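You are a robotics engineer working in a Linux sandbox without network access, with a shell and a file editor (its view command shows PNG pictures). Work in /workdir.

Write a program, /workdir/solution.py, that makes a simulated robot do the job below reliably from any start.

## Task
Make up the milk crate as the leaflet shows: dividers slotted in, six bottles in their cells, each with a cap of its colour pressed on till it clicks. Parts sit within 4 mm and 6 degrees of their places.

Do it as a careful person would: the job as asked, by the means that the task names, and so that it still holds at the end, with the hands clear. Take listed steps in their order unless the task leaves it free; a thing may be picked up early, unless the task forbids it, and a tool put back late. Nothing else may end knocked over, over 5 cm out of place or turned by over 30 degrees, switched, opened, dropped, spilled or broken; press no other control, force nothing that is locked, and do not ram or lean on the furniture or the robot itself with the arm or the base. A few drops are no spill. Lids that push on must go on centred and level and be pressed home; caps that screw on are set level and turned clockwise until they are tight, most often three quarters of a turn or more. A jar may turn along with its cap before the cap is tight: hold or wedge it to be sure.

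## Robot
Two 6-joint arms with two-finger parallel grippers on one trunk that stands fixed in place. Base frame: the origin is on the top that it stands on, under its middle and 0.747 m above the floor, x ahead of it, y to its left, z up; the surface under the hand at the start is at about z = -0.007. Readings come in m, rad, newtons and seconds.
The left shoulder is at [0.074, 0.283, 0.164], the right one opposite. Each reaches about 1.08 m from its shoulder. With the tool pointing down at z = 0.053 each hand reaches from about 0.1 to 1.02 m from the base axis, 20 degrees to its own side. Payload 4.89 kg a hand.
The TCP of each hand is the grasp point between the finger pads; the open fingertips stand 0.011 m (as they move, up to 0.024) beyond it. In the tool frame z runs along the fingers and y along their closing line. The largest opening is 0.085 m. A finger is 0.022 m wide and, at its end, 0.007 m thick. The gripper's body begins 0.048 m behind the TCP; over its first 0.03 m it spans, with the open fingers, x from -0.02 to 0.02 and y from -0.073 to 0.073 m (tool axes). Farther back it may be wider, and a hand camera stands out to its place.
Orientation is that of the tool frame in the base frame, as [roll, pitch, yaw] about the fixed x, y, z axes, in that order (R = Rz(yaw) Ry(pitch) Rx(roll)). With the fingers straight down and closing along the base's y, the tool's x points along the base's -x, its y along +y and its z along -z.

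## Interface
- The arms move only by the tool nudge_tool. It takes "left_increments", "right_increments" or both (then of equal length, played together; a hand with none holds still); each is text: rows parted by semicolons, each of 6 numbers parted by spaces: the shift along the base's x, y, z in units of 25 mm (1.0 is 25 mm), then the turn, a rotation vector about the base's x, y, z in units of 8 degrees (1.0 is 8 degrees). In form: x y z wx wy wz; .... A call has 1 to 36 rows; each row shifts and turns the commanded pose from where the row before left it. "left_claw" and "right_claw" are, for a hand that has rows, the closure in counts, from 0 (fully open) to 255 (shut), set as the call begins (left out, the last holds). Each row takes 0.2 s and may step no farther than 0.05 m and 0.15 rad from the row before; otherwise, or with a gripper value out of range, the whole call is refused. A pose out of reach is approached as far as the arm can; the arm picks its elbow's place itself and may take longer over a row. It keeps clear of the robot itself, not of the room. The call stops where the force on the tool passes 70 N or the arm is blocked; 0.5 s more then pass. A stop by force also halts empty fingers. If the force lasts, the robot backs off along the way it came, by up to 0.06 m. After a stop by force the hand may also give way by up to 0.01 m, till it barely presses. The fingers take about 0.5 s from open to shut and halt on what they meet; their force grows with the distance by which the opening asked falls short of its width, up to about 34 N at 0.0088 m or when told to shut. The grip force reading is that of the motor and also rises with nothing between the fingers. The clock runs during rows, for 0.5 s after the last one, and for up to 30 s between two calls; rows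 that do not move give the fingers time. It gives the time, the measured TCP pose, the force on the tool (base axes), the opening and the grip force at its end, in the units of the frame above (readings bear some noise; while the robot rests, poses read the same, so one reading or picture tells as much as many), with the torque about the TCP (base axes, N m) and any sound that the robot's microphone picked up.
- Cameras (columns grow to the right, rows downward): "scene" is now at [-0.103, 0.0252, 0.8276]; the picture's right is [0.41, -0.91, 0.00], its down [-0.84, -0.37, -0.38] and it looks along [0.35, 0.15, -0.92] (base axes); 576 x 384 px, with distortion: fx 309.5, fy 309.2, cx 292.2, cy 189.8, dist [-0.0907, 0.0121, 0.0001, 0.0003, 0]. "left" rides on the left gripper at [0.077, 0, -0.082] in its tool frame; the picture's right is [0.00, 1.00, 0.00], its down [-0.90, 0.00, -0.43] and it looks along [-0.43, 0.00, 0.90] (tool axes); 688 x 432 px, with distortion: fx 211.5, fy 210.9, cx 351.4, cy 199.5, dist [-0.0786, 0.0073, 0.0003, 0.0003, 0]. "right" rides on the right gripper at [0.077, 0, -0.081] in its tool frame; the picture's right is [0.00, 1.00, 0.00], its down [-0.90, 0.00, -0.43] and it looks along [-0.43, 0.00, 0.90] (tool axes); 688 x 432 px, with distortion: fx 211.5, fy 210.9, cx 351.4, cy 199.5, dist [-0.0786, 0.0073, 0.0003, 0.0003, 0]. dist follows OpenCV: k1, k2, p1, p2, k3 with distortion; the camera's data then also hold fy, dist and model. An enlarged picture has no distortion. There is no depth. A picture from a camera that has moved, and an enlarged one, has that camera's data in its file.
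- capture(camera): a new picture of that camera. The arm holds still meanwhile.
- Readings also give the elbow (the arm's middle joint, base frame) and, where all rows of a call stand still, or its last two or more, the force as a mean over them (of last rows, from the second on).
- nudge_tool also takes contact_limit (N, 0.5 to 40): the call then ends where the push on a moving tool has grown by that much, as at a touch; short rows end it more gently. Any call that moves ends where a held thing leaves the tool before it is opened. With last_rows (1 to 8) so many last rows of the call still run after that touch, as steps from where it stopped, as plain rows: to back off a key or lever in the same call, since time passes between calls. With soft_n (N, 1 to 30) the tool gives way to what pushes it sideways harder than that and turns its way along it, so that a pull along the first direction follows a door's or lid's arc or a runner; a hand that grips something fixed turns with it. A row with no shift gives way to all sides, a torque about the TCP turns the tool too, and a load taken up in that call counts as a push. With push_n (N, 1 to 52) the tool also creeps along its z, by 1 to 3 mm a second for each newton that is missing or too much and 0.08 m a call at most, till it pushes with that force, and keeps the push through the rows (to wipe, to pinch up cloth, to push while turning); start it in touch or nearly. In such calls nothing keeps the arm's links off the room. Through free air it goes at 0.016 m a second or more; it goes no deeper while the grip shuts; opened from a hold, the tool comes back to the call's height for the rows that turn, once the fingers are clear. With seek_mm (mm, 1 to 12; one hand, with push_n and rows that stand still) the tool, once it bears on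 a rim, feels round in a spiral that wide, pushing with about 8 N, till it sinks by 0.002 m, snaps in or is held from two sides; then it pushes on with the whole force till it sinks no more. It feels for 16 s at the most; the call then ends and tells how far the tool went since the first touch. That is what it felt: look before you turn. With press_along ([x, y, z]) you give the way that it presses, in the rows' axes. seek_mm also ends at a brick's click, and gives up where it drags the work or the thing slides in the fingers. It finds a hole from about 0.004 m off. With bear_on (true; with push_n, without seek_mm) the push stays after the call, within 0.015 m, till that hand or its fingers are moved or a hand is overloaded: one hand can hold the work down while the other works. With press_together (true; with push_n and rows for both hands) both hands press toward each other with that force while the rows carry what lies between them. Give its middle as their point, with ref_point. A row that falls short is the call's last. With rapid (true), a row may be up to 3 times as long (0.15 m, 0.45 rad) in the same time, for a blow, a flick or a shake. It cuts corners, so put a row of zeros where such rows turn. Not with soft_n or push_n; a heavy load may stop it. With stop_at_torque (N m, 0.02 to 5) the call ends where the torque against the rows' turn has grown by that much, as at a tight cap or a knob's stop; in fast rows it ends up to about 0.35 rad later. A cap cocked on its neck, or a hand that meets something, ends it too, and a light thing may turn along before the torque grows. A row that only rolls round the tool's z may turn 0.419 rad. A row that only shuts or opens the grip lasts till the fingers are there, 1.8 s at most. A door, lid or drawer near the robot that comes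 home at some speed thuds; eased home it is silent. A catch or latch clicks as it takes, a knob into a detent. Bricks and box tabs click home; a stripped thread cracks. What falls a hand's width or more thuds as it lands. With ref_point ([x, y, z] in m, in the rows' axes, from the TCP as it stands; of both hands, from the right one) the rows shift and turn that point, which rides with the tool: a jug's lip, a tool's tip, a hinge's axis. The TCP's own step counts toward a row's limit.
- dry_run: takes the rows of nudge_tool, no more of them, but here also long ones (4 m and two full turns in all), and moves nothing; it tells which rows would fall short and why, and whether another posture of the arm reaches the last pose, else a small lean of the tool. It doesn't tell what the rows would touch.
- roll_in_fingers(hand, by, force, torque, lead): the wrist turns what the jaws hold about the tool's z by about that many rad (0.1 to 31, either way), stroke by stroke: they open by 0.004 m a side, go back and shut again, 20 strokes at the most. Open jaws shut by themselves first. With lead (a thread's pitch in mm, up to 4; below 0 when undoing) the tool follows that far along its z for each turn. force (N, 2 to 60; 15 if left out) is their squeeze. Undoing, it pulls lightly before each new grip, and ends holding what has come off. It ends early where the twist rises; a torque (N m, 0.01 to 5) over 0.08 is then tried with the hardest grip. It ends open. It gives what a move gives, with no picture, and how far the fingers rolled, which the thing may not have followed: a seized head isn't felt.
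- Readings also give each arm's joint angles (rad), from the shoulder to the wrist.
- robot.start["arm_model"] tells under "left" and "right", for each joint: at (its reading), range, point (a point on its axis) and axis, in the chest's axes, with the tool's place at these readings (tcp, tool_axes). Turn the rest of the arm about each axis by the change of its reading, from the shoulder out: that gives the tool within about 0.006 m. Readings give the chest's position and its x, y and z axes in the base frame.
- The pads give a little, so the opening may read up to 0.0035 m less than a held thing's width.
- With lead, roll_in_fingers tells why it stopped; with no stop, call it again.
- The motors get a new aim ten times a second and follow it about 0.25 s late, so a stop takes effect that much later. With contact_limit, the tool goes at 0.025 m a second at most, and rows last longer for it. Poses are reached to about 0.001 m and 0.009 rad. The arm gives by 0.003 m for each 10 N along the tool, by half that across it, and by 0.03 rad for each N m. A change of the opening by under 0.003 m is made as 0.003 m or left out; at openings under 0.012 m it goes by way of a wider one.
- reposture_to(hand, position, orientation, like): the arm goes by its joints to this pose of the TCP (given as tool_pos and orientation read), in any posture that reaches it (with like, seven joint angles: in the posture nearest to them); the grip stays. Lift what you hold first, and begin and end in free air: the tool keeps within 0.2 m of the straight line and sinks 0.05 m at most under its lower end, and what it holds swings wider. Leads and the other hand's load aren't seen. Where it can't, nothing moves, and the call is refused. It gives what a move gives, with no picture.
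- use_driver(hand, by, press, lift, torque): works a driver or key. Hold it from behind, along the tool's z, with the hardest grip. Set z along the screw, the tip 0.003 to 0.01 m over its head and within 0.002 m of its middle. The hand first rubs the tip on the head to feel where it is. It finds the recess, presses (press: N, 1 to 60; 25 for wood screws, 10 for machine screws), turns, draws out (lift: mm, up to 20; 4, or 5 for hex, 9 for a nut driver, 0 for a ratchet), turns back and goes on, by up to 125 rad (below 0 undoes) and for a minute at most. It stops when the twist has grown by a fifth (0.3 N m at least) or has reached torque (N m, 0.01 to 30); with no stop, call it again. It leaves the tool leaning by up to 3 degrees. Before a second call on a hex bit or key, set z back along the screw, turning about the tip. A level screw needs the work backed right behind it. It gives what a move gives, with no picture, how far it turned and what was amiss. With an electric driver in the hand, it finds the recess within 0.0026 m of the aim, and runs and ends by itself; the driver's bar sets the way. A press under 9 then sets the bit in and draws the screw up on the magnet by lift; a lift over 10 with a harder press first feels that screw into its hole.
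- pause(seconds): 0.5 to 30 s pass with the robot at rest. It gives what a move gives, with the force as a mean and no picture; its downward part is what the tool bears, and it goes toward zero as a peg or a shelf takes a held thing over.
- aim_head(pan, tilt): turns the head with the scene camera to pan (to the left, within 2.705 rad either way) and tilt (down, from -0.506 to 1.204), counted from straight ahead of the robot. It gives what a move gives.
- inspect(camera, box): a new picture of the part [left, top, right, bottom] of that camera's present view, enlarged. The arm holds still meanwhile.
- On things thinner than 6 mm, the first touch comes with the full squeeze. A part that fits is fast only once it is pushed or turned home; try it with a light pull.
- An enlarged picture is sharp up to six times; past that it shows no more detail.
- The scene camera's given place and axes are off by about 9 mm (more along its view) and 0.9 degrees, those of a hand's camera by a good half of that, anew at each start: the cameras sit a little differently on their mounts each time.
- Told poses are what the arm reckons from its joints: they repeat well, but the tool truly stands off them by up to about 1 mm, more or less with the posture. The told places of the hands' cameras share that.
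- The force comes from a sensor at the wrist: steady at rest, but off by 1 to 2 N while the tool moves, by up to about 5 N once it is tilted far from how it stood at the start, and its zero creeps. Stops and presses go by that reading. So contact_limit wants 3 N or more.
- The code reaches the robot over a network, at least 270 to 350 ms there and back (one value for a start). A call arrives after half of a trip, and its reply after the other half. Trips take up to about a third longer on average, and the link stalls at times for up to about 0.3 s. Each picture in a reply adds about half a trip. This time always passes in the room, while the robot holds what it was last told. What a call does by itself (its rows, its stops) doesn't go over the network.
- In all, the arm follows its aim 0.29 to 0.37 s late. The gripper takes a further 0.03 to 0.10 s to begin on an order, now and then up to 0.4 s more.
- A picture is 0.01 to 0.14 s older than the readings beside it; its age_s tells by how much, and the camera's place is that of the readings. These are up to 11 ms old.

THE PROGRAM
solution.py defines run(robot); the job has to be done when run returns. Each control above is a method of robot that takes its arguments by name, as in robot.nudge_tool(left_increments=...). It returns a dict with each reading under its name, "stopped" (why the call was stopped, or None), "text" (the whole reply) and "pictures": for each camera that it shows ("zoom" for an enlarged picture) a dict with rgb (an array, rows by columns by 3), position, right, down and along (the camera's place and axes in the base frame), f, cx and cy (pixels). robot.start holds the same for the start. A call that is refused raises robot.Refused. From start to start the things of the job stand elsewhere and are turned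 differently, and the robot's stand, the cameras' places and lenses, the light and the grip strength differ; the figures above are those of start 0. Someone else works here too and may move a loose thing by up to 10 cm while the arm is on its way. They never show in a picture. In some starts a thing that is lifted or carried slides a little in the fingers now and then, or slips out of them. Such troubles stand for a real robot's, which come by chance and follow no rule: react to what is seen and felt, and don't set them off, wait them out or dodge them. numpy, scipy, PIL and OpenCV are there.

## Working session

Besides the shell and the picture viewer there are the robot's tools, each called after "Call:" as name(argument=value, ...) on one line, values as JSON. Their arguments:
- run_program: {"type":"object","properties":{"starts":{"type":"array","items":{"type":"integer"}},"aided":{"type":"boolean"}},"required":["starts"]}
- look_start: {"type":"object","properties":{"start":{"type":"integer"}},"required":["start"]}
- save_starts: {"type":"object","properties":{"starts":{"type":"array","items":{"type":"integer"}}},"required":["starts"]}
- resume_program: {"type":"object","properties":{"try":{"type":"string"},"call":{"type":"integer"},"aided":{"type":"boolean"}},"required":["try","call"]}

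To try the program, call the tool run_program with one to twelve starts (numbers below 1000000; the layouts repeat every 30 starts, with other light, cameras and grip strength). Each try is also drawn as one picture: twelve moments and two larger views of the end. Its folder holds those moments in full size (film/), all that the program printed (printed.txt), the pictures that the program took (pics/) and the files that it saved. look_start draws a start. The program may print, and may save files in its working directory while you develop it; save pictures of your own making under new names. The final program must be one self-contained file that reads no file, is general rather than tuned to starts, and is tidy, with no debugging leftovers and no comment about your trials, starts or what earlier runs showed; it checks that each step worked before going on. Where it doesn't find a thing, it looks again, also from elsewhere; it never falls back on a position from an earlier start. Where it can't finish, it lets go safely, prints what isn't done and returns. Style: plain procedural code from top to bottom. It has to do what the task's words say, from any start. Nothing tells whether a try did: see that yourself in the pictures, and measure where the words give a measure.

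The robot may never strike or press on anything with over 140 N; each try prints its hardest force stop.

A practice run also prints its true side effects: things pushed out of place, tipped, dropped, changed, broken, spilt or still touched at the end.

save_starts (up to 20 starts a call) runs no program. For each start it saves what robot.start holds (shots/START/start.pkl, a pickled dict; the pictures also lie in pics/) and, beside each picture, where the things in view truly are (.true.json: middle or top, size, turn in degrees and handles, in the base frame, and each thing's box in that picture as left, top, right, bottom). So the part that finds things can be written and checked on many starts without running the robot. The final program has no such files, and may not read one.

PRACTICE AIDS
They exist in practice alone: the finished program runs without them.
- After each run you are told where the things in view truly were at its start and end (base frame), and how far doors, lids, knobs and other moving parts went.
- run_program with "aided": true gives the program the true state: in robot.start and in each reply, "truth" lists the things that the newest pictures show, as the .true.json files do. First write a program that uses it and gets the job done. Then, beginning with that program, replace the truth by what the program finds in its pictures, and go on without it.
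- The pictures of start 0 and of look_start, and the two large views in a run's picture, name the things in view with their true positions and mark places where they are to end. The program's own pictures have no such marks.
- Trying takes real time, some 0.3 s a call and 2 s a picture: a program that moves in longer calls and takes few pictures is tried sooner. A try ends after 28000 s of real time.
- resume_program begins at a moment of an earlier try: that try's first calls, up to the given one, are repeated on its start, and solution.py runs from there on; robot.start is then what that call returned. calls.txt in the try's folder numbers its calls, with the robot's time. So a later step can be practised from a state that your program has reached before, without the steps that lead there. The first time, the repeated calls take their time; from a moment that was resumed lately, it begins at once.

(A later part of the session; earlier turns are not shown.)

```bash
cd /workdir && ls dev tmp | head -100
```

```text
dev:
aided_solution.py
p0_head.py
p1_arm.py
p2_things.py
p3_plan.py
p4_move.py
p5_see.py
p6_find.py
p7_grip.py
x1.py
x2.py
x3.py
x4.py
x5.py
x6.py
x7.py
x8.py
x9.py
x_base.py

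tmp:
a.py
an1.py
dv.py
m1.png
m2.png
m3.png
mont.py
o1.txt
o2.txt
plan_test.py
probe_fit.py
t1.py
t2.py
t3.py
two.sh
```

```bash
cd /workdir && cat dev/p0*.py dev/p1*.py dev/p2*.py dev/p3*.py
```

```text
"""Makes up the milk crate: slots the dividers in, stands the bottles in their cells and presses the caps on."""
import itertools
from types import SimpleNamespace

import cv2
import numpy as np
from scipy import ndimage
from scipy.optimize import least_squares
from scipy.sparse.csgraph import dijkstra
from scipy.spatial.transform import Rotation

# ---------------------------------------------------------------- the arms' geometry

HANDS = ("left", "right")
OTHER = {"left": "right", "right": "left"}
MIRROR = {"left": np.array([1.0, -1.0, 1.0]), "right": np.ones(3)}  # the left arm mirrors the right one
UP = np.array([0.0, 0.0, 1.0])
SHOULDER = np.array([0.06, -0.42, 0.164])  # where the right arm's first two axes cross
UPPER_ARM, FOREARM, SIDESTEP, WRIST, HAND = 0.425, 0.392, 0.134, 0.1, 0.242
JOINT_LOW = np.array([-2.9, -1.6, 0.25, -1.1, 0.35, -3.0])
JOINT_HIGH = np.array([2.9, 1.9, 2.8, 4.7, 2.8, 3.0])
FULL_GAP = 0.085


def unit(v):
    return v / np.maximum(np.linalg.norm(v, axis=-1, keepdims=True), 1e-12)


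def turn(rotation_vector):
    return Rotation.from_rotvec(rotation_vector).as_matrix()


def turn_between(start, end):
    return Rotation.from_matrix(end @ np.swapaxes(start, -1, -2)).as_rotvec()


def heading(angle):
    return np.array([np.cos(angle), np.sin(angle), 0.0])


def tool_axes(yaw, tilt=0.0):
    """Fingers down with the camera on the side `yaw`; `tilt` swings the fingertips toward that side."""
    x = heading(yaw)
    return np.stack([x, np.cross(-UP, x), -UP], 1) @ turn([0.0, tilt, 0.0])


def forward(hand, joints):
    """TCP, tool axes and the links as capsules (start, end, radius) for one or many sets of joint angles."""
    q1, q2, q3, q4, q5, q6 = np.moveaxis(np.asarray(joints, float), -1, 0)[..., None]
    out = np.concatenate([np.cos(q1), np.sin(q1), 0 * q1], -1)
    side = np.concatenate([-np.sin(q1), np.cos(q1), 0 * q1], -1)
    pitch = q2 + q3 - q4 + np.pi / 2
    upper, fore, wrist, hang = (np.sin(a) * out + np.cos(a) * UP for a in (q2, q2 + q3, pitch, pitch + np.pi / 2))
    z = hang * np.sin(q5) + side * np.cos(q5)
    x = -wrist * np.cos(q6) - np.cross(z, wrist) * np.sin(q6)
    shoulder = SHOULDER + 0 * out
    elbow = shoulder + UPPER_ARM * upper
    cuff = elbow + FOREARM * fore
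    knuckle = cuff + SIDESTEP * side + WRIST * wrist
    links = [(shoulder - 0.15 * UP, shoulder + 0.01 * side, 0.076),
             (shoulder + 0.138 * side - 0.004 * upper, elbow + 0.138 * side, 0.081),
             (elbow + 0.007 * side, cuff + 0.007 * side, 0.06),
             (cuff, cuff + 0.127 * side, 0.05),
             (knuckle - 0.1 * wrist, knuckle, 0.05),
             (knuckle, knuckle + 0.14 * z, 0.046)]
    m = MIRROR[hand]
    x, z = x * m, z * m
    return knuckle * m + HAND * z, np.stack([x, np.cross(z, x), z], -1), [(a * m, b * m, r) for a, b, r in links]


def inverse(hand, position, axes):
    """Joint angles (elbow up, wrist outward) for one or many poses; NaN where the pose is out of reach."""
    m = MIRROR[hand]
    x, z = axes[..., 0] * m, axes[..., 2] * m
    knuckle = position * m - HAND * z - SHOULDER
    with np.errstate(invalid="ignore", divide="ignore"):
        q1 = np.arctan2(knuckle[..., 1], knuckle[..., 0])
        q1 = q1 - np.arcsin(SIDESTEP / np.hypot(knuckle[..., 0], knuckle[..., 1]))
        q1 = (q1 + np.pi) % (2 * np.pi) - np.pi
        out = np.stack([np.cos(q1), np.sin(q1), 0 * q1], -1)
        side = np.cross(UP, out)
        q5 = np.arccos(np.sum(z * side, -1))
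        wrist = unit(np.cross(z, side))
        cuff = knuckle - WRIST * wrist
        reach, rise = np.sum(cuff * out, -1), cuff[..., 2]
        q3 = np.arccos((reach ** 2 + rise ** 2 - UPPER_ARM ** 2 - FOREARM ** 2) / (2 * UPPER_ARM * FOREARM))
        q2 = np.arctan2(reach, rise) - np.arctan2(FOREARM * np.sin(q3), UPPER_ARM + FOREARM * np.cos(q3))
        q4 = q2 + q3 + np.arctan2(wrist[..., 2], np.sum(wrist * out, -1))
        q6 = np.arctan2(-np.sum(x * np.cross(z, wrist), -1), -np.sum(x * wrist, -1))
    return np.stack([q1, q2, q3, q4, q5, q6], -1)


def claw_count(gap):
    return int(round(255 * (1 - np.clip(gap / FULL_GAP, 0, 1))))


def tip_length(gap):
    """How far the fingertips stand beyond the TCP: the linkage pushes them out as it closes."""
    return float(np.sqrt(0.057 ** 2 - (gap / 2 - 0.005) ** 2) - 0.032)


def hand_balls(gap):
    """The fingers, their linkage and the camera as balls (x, y, z, radius) in the tool frame."""
    tip, y = tip_length(gap), gap / 2
    balls = [(0.08, 0, -0.092, 0.022), (0.05, 0, -0.1, 0.012)]
    for s in (-1, 1):
        for x in (-0.0075, 0.0, 0.0075):
            balls += [(x, s * (y + 0.004), tip - 0.004, 0.004), (x, s * (y + 0.005), tip - 0.014, 0.005),
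                      (x, s * (y + 0.007), tip - 0.026, 0.007)]
        for x in (-0.009, 0.009):
            balls += [(x, s * (y + 0.011), tip - 0.044, 0.01), (x, s * (y + 0.024), tip - 0.052, 0.01),
                      (x, s * (y / 2 + 0.038), tip / 2 - 0.068, 0.012), (x, s * (y / 3 + 0.043), -0.08, 0.014)]
    return np.array(balls)


def segment_distance(points, start, end):
    along, offset = end - start, points - start
    share = np.clip(np.sum(offset * along, -1) / np.maximum(np.sum(along * along, -1), 1e-12), 0, 1)
    return np.linalg.norm(offset - share[..., None] * along, axis=-1)


# ---------------------------------------------------------------- the things of the job
# A thing is a record with a kind, a colour and a pose. Its frame lies in the middle of its foot, z up, x along it.

CRATE = np.array([0.204, 0.14, 0.066])
WALL = 0.008  # the crate's walls and floor, and the rack's floor
CELL = 0.064
BOARDS = {"long divider": np.array([0.186, 0.004, 0.074]), "short divider": np.array([0.122, 0.004, 0.074])}
RACK_PITCH = 0.045
BOTTLE_RADIUS, BOTTLE_HEIGHT, NECK_RADIUS = 0.028, 0.146, 0.018
CAP_RADIUS, CAP_HEIGHT = 0.022, 0.014
LEVEL = np.eye(3)


def block(size, foot=0.0, ahead=0.0):
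    return False, np.array([0.0, ahead, foot + size[2] / 2]), LEVEL, np.array(size) / 2


def drum(radius, foot, top):
    return True, np.array([0.0, 0.0, (foot + top) / 2]), LEVEL, np.array([radius, radius, (top - foot) / 2])


def sheet(width, length, across, up):
    """A patch of the leaflet, which leans back from its foot line."""
    axes = turn([np.pi / 3, 0.0, 0.0])
    return False, axes @ [across, up, 0.0], axes, np.array([width, length, 0.002]) / 2


# What each kind fills, as solids (is round, middle, axes, half sizes).
SOLIDS = {
    "crate": [block(CRATE)],
    "rack": [block([0.12, 0.12, 0.024])],
    "leaflet": [sheet(0.42, 0.305, 0.0, 0.152), block([0.42, 0.19, 0.02], ahead=0.11),
                block([1.6, 0.5, 0.28], ahead=0.53)],  # with its foot, and the laden counter behind it
    "long divider": [block(BOARDS["long divider"])],
    "short divider": [block(BOARDS["short divider"])],
    "bottle": [drum(BOTTLE_RADIUS, 0, 0.105), drum(0.023, 0.105, 0.12), drum(NECK_RADIUS, 0.12, BOTTLE_HEIGHT)],
    "cap": [drum(CAP_RADIUS, 0, CAP_HEIGHT)],
}
MAST = [
    drum(0.046, 0.0, 0.075),
    block([0.18, 0.046, 0.025], 0.075),
    (True, np.array([-0.0875, 0.0, 0.45]), turn([0.0, -0.245, 0.0]), np.array([0.02, 0.02, 0.37])),
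    (False, np.array([-0.13, 0.0, 0.84]), LEVEL, np.array([0.08, 0.1, 0.07])),
]
BASE_PLATES = [(False, np.array([0.06, y, 0.0]), LEVEL, np.array([0.09, 0.09, 0.004])) for y in (-0.42, 0.42)]


def new_thing(kind, position, axes=LEVEL, colour="wood", home=None):
    """`home` is the rack or the crate, where the thing stands in one."""
    return SimpleNamespace(kind=kind, colour=colour, position=np.array(position, float), axes=axes, home=home)


def yaw_of(axes):
    return np.arctan2(axes[1, 0], axes[0, 0])


def in_base(thing, points):
    return thing.position + np.asarray(points) @ thing.axes.T


def middle_of(thing):
    return in_base(thing, SOLIDS[thing.kind][0][1])


def solids_of(things):
    return [(is_round, in_base(thing, middle), thing.axes @ axes, half)
            for thing in things for is_round, middle, axes, half in SOLIDS[thing.kind]]


def solid_distance(points, solids):
    """The distance from each point to the nearest of the solids (below zero inside)."""
    nearest = np.full(points.shape[:-1], 9.0)
    for is_round, middle, axes, half in solids:
        x, y, z = np.moveaxis(np.abs((points - middle) @ axes), -1, 0)
        beyond = [np.hypot(x, y) - half[0], z - half[2]] if is_round else [x - half[0], y - half[1], z - half[2]]
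        outside = np.sqrt(sum(np.maximum(b, 0) ** 2 for b in beyond))
        nearest = np.minimum(nearest, outside + np.minimum(np.max(beyond, 0), 0))
    return nearest


def load_balls(kind, hold):
    """A thing that is held at this pose in the tool frame, as balls (x, y, z, radius)."""
    if kind in BOARDS:
        half = BOARDS[kind][0] / 2 - 0.003
        balls = [(x, 0, z, 0.003) for x in np.linspace(-half, half, 9) for z in (0.003, 0.037, 0.071)]
    elif kind == "bottle":
        balls = [(0, 0, z, BOTTLE_RADIUS) for z in (0.028, 0.05, 0.07, 0.09)] + [(0, 0, 0.13, 0.02)]
        balls += [(*(0.022 * heading(a) + 0.006 * UP), 0.006) for a in np.arange(8) * np.pi / 4]
    else:
        balls = [(*(0.015 * heading(a) + 0.007 * UP), 0.007) for a in np.arange(8) * np.pi / 4]
    balls = np.array(balls)
    return np.c_[in_base(hold, balls[:, :3]), balls[:, 3]]


# ---------------------------------------------------------------- planning free ways

BALLS_PER_LINK = (0, 10, 9, 4, 3, 6)
LINK_OF_BALL = np.repeat(np.arange(6), BALLS_PER_LINK)
TRAVEL_MARGIN, SHOULDER_MARGIN, ROBOT_MARGIN = 0.025, 0.014, 0.011
NO_LOAD = np.zeros((0, 4))


def arm_balls(hand, joints, tool_balls):
    """Middles (poses, balls, 3) and radii of the balls that cover the arm and what rides on its tool."""
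    position, axes, links = forward(hand, np.atleast_2d(joints))
    middles = [a + (b - a) * t for (a, b, _), n in zip(links, BALLS_PER_LINK) for t in np.linspace(0, 1, n)]
    riding = position[:, None] + tool_balls[:, :3] @ np.swapaxes(axes, 1, 2)
    radii = np.r_[np.repeat([r for _, _, r in links], BALLS_PER_LINK), tool_balls[:, 3]]
    return np.concatenate([np.stack(middles, 1), riding], 1), radii, links


def room_left(hand, joints, tool_balls, solids, floor):
    """For each pose and ball: the room to the solids and the floor, and the room to spare to the robot itself."""
    middles, radii, links = arm_balls(hand, joints, tool_balls)
    link = np.r_[LINK_OF_BALL, np.full(len(tool_balls), 6)]
    room = np.minimum(solid_distance(middles, solids + BASE_PLATES), middles[..., 2] - floor)
    foot, top, radius = forward(OTHER[hand], np.zeros(6))[2][0]
    spare = np.minimum(segment_distance(middles, foot, top) - radius - ROBOT_MARGIN,
                       solid_distance(middles, MAST) - 0.02)
    for own, first in ((0, 3), (1, 4), (2, 6)):
        start, end, radius = links[own]
        distance = segment_distance(middles[:, link >= first], start[:, None], end[:, None]) - radius - ROBOT_MARGIN
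        spare[:, link >= first] = np.minimum(spare[:, link >= first], distance)
    return room - radii, spare - radii


def within_limits(joints):
    """Whether the joints are inside their ranges, with the wrist well out from the shoulder's axis."""
    q2, q3, q4 = joints[..., 1], joints[..., 2], joints[..., 3]
    reach = UPPER_ARM * np.sin(q2) + FOREARM * np.sin(q2 + q3) + WRIST * np.cos(q2 + q3 - q4)
    return np.all((joints > JOINT_LOW) & (joints < JOINT_HIGH), -1) & (reach > 0.07)


def arms_apart(hand, middles, radii, other_joints):
    """The room to spare between the balls of one arm, in each of its poses, and the other arm."""
    position, axes, links = forward(OTHER[hand], other_joints)
    links = links[1:] + [(position + axes @ [0.02, 0, -0.08], position - 0.045 * axes[:, 2], 0.115)]
    return np.min([(segment_distance(middles, a, b) - r - radii).min(-1) for a, b, r in links], 0) - ROBOT_MARGIN


def fill_in(corners, step):
    """Joint angles along straight legs between the corners, at most `step` apart."""
    legs = [np.linspace(a, b, int(np.abs(b - a).max() / step) + 2)[1:] for a, b in zip(corners, corners[1:])]
    return np.concatenate([[corners[0]]] + legs)


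def swing_range(hand, swing, solids):
    """How far the first joint can turn either way from `swing`: the shoulder sweeps lower than a bottle's top."""
    swings = swing + np.outer([-1, 1], np.arange(0, 6, 0.02))
    shoulder, _, radius = forward(hand, swings[..., None] * np.eye(6)[0])[2][1]
    room = solid_distance(shoulder, solids) - radius
    steps = np.cumprod(room >= min(SHOULDER_MARGIN, room[0, 0] - 0.001), axis=1).sum(1) - 1
    return swings[0, steps[0]] - 0.01, swings[1, steps[1]] + 0.01


def find_route(job, hand, start, goal, tool_balls, solids, other_joints=None):
    """Corners of a free way in joint angles, or None. No ball needs more room than it has at the two ends."""
    def slack(joints):
        room, spare = room_left(hand, joints, tool_balls, solids, job.table)
        room[:, :2] += TRAVEL_MARGIN - SHOULDER_MARGIN + 0.003
        columns = [room - TRAVEL_MARGIN, spare]
        if other_joints is not None:
            columns.append(arms_apart(hand, *arm_balls(hand, joints, tool_balls)[:2], other_joints)[:, None])
        return np.concatenate(columns, 1)

    def free(joints):
        level = forward(hand, joints)[1][:, 2] @ axes[0, 2] > least_level
        return level & np.all(slack(joints) >= allowed, 1)

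    least, most = swing_range(hand, start[0], solids)
    if not least <= goal[0] <= most:
        return None
    ends = np.array([start, goal])
    positions, axes, _ = forward(hand, ends)
    allowed = np.minimum(slack(ends).min(0) - 0.002, 0)
    keeps_level = len(tool_balls) > len(hand_balls(0)) and axes[0, 2] @ axes[1, 2] > 0.98
    least_level = 0.95 if keeps_level else -1.0
    if free(fill_in(ends, 0.03)).all():
        return ends

    chance = np.random.default_rng(0)
    stops = [(p + rise * UP, a) for p, a in zip(positions, axes) for rise in (0.03, 0.07, 0.12, 0.2)]
    stops += [(p - back * a[:, 2], a) for p, a in zip(positions, axes) for back in (0.05, 0.1)]
    for share in chance.uniform(-0.1, 1.1, 150):
        position, between, _ = forward(hand, start + np.clip(share, 0, 1) * (goal - start))
        spin = yaw_of(between) - yaw_of(axes[0]) + chance.normal(0, 0.4)
        stops.append((position + chance.normal([0, 0, 0.1], [0.09, 0.09, 0.07]),
                      turn(spin * UP) @ axes[0] if keeps_level else between))
    stops = inverse(hand, *map(np.array, zip(*stops)))
    stops = stops[within_limits(stops)]
    corners = np.concatenate([ends, stops[free(stops)][:40] if len(stops) else stops])
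    cost = effort(corners[:, None], corners) + 0.15
    checked = set()
    for _ in range(150):
        before = dijkstra(cost, indices=1, return_predecessors=True)[1]
        if before[0] < 0:
            return None
        way = [0]
        while way[-1] != 1:
            way.append(before[way[-1]])
        for leg in zip(way, way[1:]):
            if leg not in checked and not free(fill_in(corners[list(leg)], 0.03)).all():
                cost[leg] = cost[leg[::-1]] = np.inf
                break
            checked.add(leg)
        else:
            return corners[way]
    return None


def effort(start, goal):
    return np.linalg.norm((goal - start) * [1, 1, 1, 0.5, 0.5, 0.35], axis=-1)


def way_aside(job, hand, swept, tool_balls):
    """A route that takes the other arm clear of these poses of `hand`, or as nearly clear as it can get."""
    other, solids = OTHER[hand], solids_of(job.things)
    now = joints_of(job, other)
    middles, radii, _ = arm_balls(hand, swept, tool_balls[::3])
    apart_now = arms_apart(hand, middles, radii, now).min()
    if apart_now > 0.02:
        return now[None]
    least, most = np.clip(swing_range(other, now[0], solids), -2.0, 1.6)
    rests = [np.array([swing, lean, bend, lean + bend, np.pi / 2, np.clip(now[5], -1.5, 1.5)])
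             for swing in np.linspace(least, most, 12)
             for lean, bend in ((-0.45, 1.75), (-0.8, 1.5), (-0.45, 0.9), (0.2, 1.2))]
    apart = np.array([arms_apart(hand, middles, radii, rest).min() for rest in rests])
    merit = np.minimum(apart, 0.05) - 0.005 * effort(np.array(rests), [-0.3, -0.45, 1.75, 1.3, np.pi / 2, 0])
    for index in np.argsort(-merit)[:12]:
        if apart[index] > apart_now + 0.002:
            route = find_route(job, other, now, rests[index], riding_balls(job, other), solids, joints_of(job, hand))
            if route is not None:
                return route
    return now[None]


def plan_way(job, hand, start, poses, tool_balls, solids):
    """Routes for the other arm, out of the way, and for this one, to the first of the poses; or None."""
    route = find_route(job, hand, start, poses[0], tool_balls, solids)
    if route is None:
        return None
    swept = np.concatenate([fill_in(route, 0.1), poses])
    aside = way_aside(job, hand, swept, tool_balls)
    apart = arms_apart(hand, *arm_balls(hand, swept, tool_balls)[:2], aside[-1])
    if apart[-len(poses):].min() < 0:
        return None
    if apart.min() < 0.005:
        route = find_route(job, hand, start, poses[0], tool_balls, solids, aside[-1])
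    return None if route is None else (aside, route)
```

```bash
cd /workdir && cat dev/p4*.py dev/p5*.py
```

```text
# ---------------------------------------------------------------- moving


def tool_pose(job, hand):
    angles = job.reading[hand + "_orientation"]
    return np.array(job.reading[hand + "_tool_pos"]), Rotation.from_euler("xyz", angles).as_matrix()


def joints_of(job, hand):
    return inverse(hand, *job.aim[hand])


def finger_gap(job, hand):
    return job.reading[hand + "_finger_gap"]


def riding_balls(job, hand):
    return np.r_[hand_balls(finger_gap(job, hand)), job.load[hand]]


def play(job, hand, positions, axes, gap=None, **options):
    """Send the tool through the poses, one a row. Tells whether it got to the last one."""
    if gap is not None:
        options[hand + "_claw"] = claw_count(gap)
    positions = np.concatenate([[job.aim[hand][0]], positions])
    axes = np.concatenate([[job.aim[hand][1]], axes])
    rows = np.c_[np.diff(positions, axis=0) / 0.025, turn_between(axes[:-1], axes[1:]) / np.radians(8)]
    for first in range(0, len(rows), 36):
        text = "; ".join(" ".join(f"{value:.4f}" for value in row) for row in rows[first:first + 36])
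        job.reading = job.robot.nudge_tool(**{hand + "_increments": text}, **options)
        job.heard += str(job.reading.get("heard", ""))
        position, now = tool_pose(job, hand)
        if job.reading["stopped"] or "out of reach" in job.reading["text"]:
            job.aim[hand] = position, now
            if "as much as was asked" in job.reading["text"]:
                line = unit(positions[-1] - positions[0])
                job.aim[hand] = positions[0] + line * (line @ (position - positions[0])), axes[-1]
            return False
    job.aim[hand] = positions[-1], axes[-1]
    return True


def glide(job, hand, position, axes=None, step=0.035, **options):
    """Move the tool in a straight line."""
    start, start_axes = job.aim[hand]
    spin = np.zeros(3) if axes is None else turn_between(start_axes, axes)
    rows = int(max(np.linalg.norm(position - start) / step, np.linalg.norm(spin) / 0.12)) + 1
    shares = np.arange(1, rows + 1)[:, None] / rows
    return play(job, hand, start + shares * (position - start), turn(shares * spin) @ start_axes, **options)


def set_fingers(job, hand, gap, rows=2):
    position, axes = job.aim[hand]
    play(job, hand, [position] * rows, [axes] * rows, gap)


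def follow(job, hand, route, gap=None):
    """Drive along a planned route, easing in and out of each leg."""
    if len(route) < 2:
        return True
    joints = []
    for start, end in zip(route, route[1:]):
        fine = np.linspace(start, end, 41)
        positions, axes, _ = forward(hand, fine)
        rows = np.max([np.linalg.norm(np.diff(positions, axis=0), axis=1) / 0.046,
                       np.linalg.norm(turn_between(axes[:-1], axes[1:]), axis=1) / 0.14,
                       np.abs(np.diff(fine, axis=0)).max(1) / 0.2 + 1e-6], 0)
        rows = np.r_[0, np.cumsum(rows)]
        marks = np.cumsum(np.r_[0.5, np.ones(int(rows[-1])), 0.5])
        joints += [start + share * (end - start)
                   for share in np.interp(marks / marks[-1] * rows[-1], rows, np.linspace(0, 1, 41))]
    arrived = play(job, hand, *forward(hand, np.array(joints))[:2], gap)
    # The commanded pose is never told, so the reckoning of it is drawn toward the readings in free air.
    (aim, aim_axes), (position, axes) = job.aim[hand], tool_pose(job, hand)
    job.aim[hand] = aim + 0.3 * (position - aim), turn(0.3 * turn_between(aim_axes, axes)) @ aim_axes
    return arrived


def travel(job, hand, position, axes, gap=None, then=()):
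    """Go by a free way to the pose, with room made for going on to the positions `then`. Tells whether it got there."""
    balls = np.r_[hand_balls(max(gap or 0, finger_gap(job, hand))), job.load[hand]]
    now, solids = joints_of(job, hand), solids_of(job.things)
    poses = inverse(hand, np.array([position, *then]), axes)
    if not within_limits(poses).all():
        return False
    room, spare = room_left(hand, [now, poses[0]], balls, solids, job.table)
    if spare[1].min() < -0.003 or np.any(room[1] < np.minimum(room[0] - 0.002, 0.002)):
        return False
    plan = plan_way(job, hand, now, poses, balls, solids)
    return plan is not None and follow(job, OTHER[hand], plan[0]) and follow(job, hand, plan[1], gap)


# ---------------------------------------------------------------- pictures
# A view is a picture with its camera's pose. A field tells how well each of its pixels suits a colour.
# A pose is judged by how sharply that field falls off across the outline that the thing would have there.

HUES = {"wood": (33, 17), "red": (0, 13), "green": (130, 45), "blue": (221, 17)}  # middle and half width, degrees
ACROSS = np.linspace(-1, 1, 6)  # where the field is read, from inside the outline to outside it
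STEP = np.array([1, 1, 1, -1, -1, -1]) / 3
LINE = np.array([-1, 1, 3, 3, 1, -1]) / 6


def new_view(job, camera, picture):
    view = SimpleNamespace(
        camera=camera, rgb=picture["rgb"], fields={}, position=np.array(picture["position"]),
        axes=np.stack([picture["right"], picture["down"], picture["along"]], 1),
        focal=np.array([picture["f"], picture.get("fy", picture["f"])]),
        middle=np.array([picture["cx"], picture["cy"]]), bulge=picture.get("dist", (0.0, 0.0))[:2])
    view.hidden = robot_shadow(job, view)
    if camera not in job.gains:
        # Most of the table is bare and grey, which tells the camera's colour cast.
        grey = table_pixels(job, view, view.rgb + 1.0)
        job.gains[camera] = np.nanmedian(grey.mean(1, keepdims=True) / grey, 0)
    return view


def robot_shadow(job, view):
    """A picture that is NaN where the robot stands in the view and zero elsewhere."""
    image = np.zeros(view.rgb.shape[:2], np.float32)
    balls = [(middle + share * half.max() * axes[:, np.argmax(half)], np.median(half))
             for _, middle, axes, half in MAST[1:3] for share in np.linspace(-0.9, 0.9, 30)] + [(0.04 * UP, 0.05)]
    for hand in HANDS:
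        middles, radii, links = arm_balls(hand, joints_of(job, hand), hand_balls(finger_gap(job, hand)))
        balls += [*zip(middles[0], 0.9 * radii), *((np.r_[links[0][0][0, :2], z], 0.07) for z in (0.02, 0.1, 0.18))]
    position, axes = camera_pose(job, view)
    circle = np.array([heading(angle) for angle in np.arange(10) * np.pi / 5])
    for middle, radius in balls:
        ahead = (middle - position) @ axes
        if ahead[2] > radius:
            blot_out(image, pixels(view, ahead + radius * unit(np.cross(ahead, circle))))
    return image


def blot_out(image, corners):
    cv2.fillConvexPoly(image, cv2.convexHull(corners.round().astype(np.int32)), np.nan)


def table_grid(job, middle, reach, step):
    x, y = (np.arange(m - r, m + r + step / 2, step) for m, r in zip(middle, reach))
    return np.stack(np.meshgrid(x, y, [job.table]), -1).reshape(-1, 3)


def table_pixels(job, view, image):
    return sample(image.astype(np.float32), project(job, view, table_grid(job, (0.3, 0.0), (0.25, 0.5), 0.01)))


def camera_pose(job, view):
    mount = job.mounts[view.camera]
    return view.position + view.axes @ mount[:3], view.axes @ turn(mount[3:])


def pixels(view, points):
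    """Where points that are given in the camera's axes show in the picture."""
    flat = points[..., :2] / np.maximum(points[..., 2:], 0.002)
    square = np.minimum(flat[..., :1] ** 2 + flat[..., 1:] ** 2, 9)
    return np.clip(view.middle + view.focal * flat * (1 + square * (view.bulge[0] + view.bulge[1] * square)), -9e3, 9e3)


def project(job, view, points):
    position, axes = camera_pose(job, view)
    return pixels(view, (points - position) @ axes)


def sample(image, places):
    """The picture's values at these pixels; NaN outside it."""
    rows = np.resize(places, (len(places) // 1024 + 1, 1024, 2)).astype(np.float32)
    values = cv2.remap(image, rows, None, cv2.INTER_LINEAR, borderValue=(np.nan,) * 3)
    return values.reshape(-1, *image.shape[2:])[:len(places)]


def field(job, view, name):
    if name not in view.fields:
        rgb = cv2.GaussianBlur(view.rgb.astype(np.float32), (0, 0), 0.7) * job.gains[view.camera]
        hue, saturation, value = cv2.split(cv2.cvtColor(rgb, cv2.COLOR_RGB2HSV))
        strength = saturation * value / (value + 20)
        if name == "paper":
            white = np.log(rgb.min(2) + 10)
            result = np.clip((white - np.nanmedian(table_pixels(job, view, white))) / 0.4, 0, 1)
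        elif name == "glass":
            result = np.minimum(cv2.morphologyEx(np.log(rgb + 10), cv2.MORPH_GRADIENT, np.ones((3, 3))).max(2) / 0.25, 1)
        elif name == "mouth":
            width = int(np.clip(view.focal[0] / 60, 2, 15)) * 2 + 1
            result = np.minimum(cv2.morphologyEx(np.log(value + 15), cv2.MORPH_BLACKHAT, np.ones((width, width))), 1)
        else:
            middle, half = HUES[name]
            off = np.abs((hue - middle + 180) % 360 - 180)
            result = np.clip((half - off) / 5 + 0.5, 0, 1) * np.clip((strength - 0.08) / 0.28, 0, 1)
        view.fields[name] = result.astype(np.float32)
    return view.fields[name]


def edges_of(solid, profile=STEP):
    """A solid's edges in short pieces: middle, extent, the normals of the two faces that meet there, profile."""
    is_round, middle, axes, half = solid
    if is_round:
        corners = np.array([half[0] * 1.006 * heading(angle) for angle in np.arange(24) * np.pi / 12])
    else:
        corners = np.array([(1, 1, 0), (-1, 1, 0), (-1, -1, 0), (1, -1, 0)]) * half
    following = np.roll(corners, -1, 0)
    sides, rise = unit(np.cross(following - corners, UP)), half[2] * UP
    pieces = []
    for a, b, side, last_side in zip(corners, following, sides, np.roll(sides, 1, 0)):
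        for start, end, face in ((a + rise, b + rise, UP), (a - rise, b - rise, -UP), (a - rise, a + rise, last_side)):
            count = int(6 * np.linalg.norm(end - start) / max(*half, 0.06)) + 1
            extent = (end - start) / count
            pieces += [np.r_[middle + axes @ (start + (i + 0.5) * extent), axes @ extent, axes @ side, axes @ face,
                             profile] for i in range(count)]
    return np.array(pieces)


def contrast(view, image, edges, positions, axes, margin):
    """For each pose, in the camera's axes: how well the field suits the outline, and what share of that is seen."""
    points, extents, first, second = (edges[:, i:i + 3] for i in (0, 3, 6, 9))
    eyes = -np.einsum("ni,nij->nj", positions, axes)
    a, b = (eyes @ normals.T - np.sum(points * normals, 1) for normals in (first, second))
    pose, piece = np.nonzero(a * b < 0)
    rays = points[piece] - eyes[pose]
    outward = unit(first[piece] * np.abs(b[pose, piece, None]) + second[piece] * np.abs(a[pose, piece, None]))
    lengths = np.linalg.norm(np.cross(extents[piece], unit(rays)), axis=1)
    on, beside = (pixels(view, np.einsum("nij,nj->ni", axes[pose], r)) for r in (rays, rays + margin * outward))
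    values = sample(image, (on[:, None] + ACROSS[:, None] * (beside - on)[:, None]).reshape(-1, 2))
    drops = np.sum(values.reshape(-1, len(ACROSS)) * edges[piece, 12:], 1)
    shares = lengths / np.bincount(pose, lengths, len(eyes))[pose]
    return [np.bincount(pose, shares * part, len(eyes)) for part in (np.nan_to_num(drops), np.isfinite(drops))]


def scores(job, views, images, edges, positions, axes, margin):
    """For each pose in the base frame: the contrast along all that the views see of its outline."""
    axes = np.broadcast_to(axes, (len(positions), 3, 3))
    poses = [camera_pose(job, view) for view in views]
    total, seen = np.sum([contrast(view, image, edges, (positions - place) @ frame, frame.T @ axes, margin)
                          for view, image, (place, frame) in zip(views, images, poses)], 0)
    return pooled(total, seen, len(views))


def pooled(total, seen, count):
    """A mean over what was seen in so many views, drawn toward zero where that is little."""
    return total / (0.75 * seen + 0.25 * np.sqrt(count))


def best_fit(merit, spread, margins):
    """The offsets, of about this spread, at which merit(offsets, margin) peaks; found by narrowing random draws."""
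    chance, spread = np.random.default_rng(0), np.array(spread, float)
    free = np.count_nonzero(spread)
    best, steps = 0 * spread, np.diag(spread)
    for margin in np.r_[np.geomspace(*margins, 4 + 2 * free), [margins[1]] * free]:
        draws = chance.normal(size=(15 * free, len(steps) + len(spread)))
        draws = draws @ np.r_[steps, np.diag(spread) * 0.1 * margin / margins[0]]
        trials = best + np.r_[draws, -draws]
        far = np.sum((trials / np.maximum(spread, 1e-9)) ** 2, 1)
        leaders = trials[np.argsort(0.001 * far - merit(trials, margin))[:6 * free]]
        best, steps = leaders.mean(0), (leaders - best) / np.sqrt(len(leaders))
    return best, merit(best[None], margins[1])[0]
```

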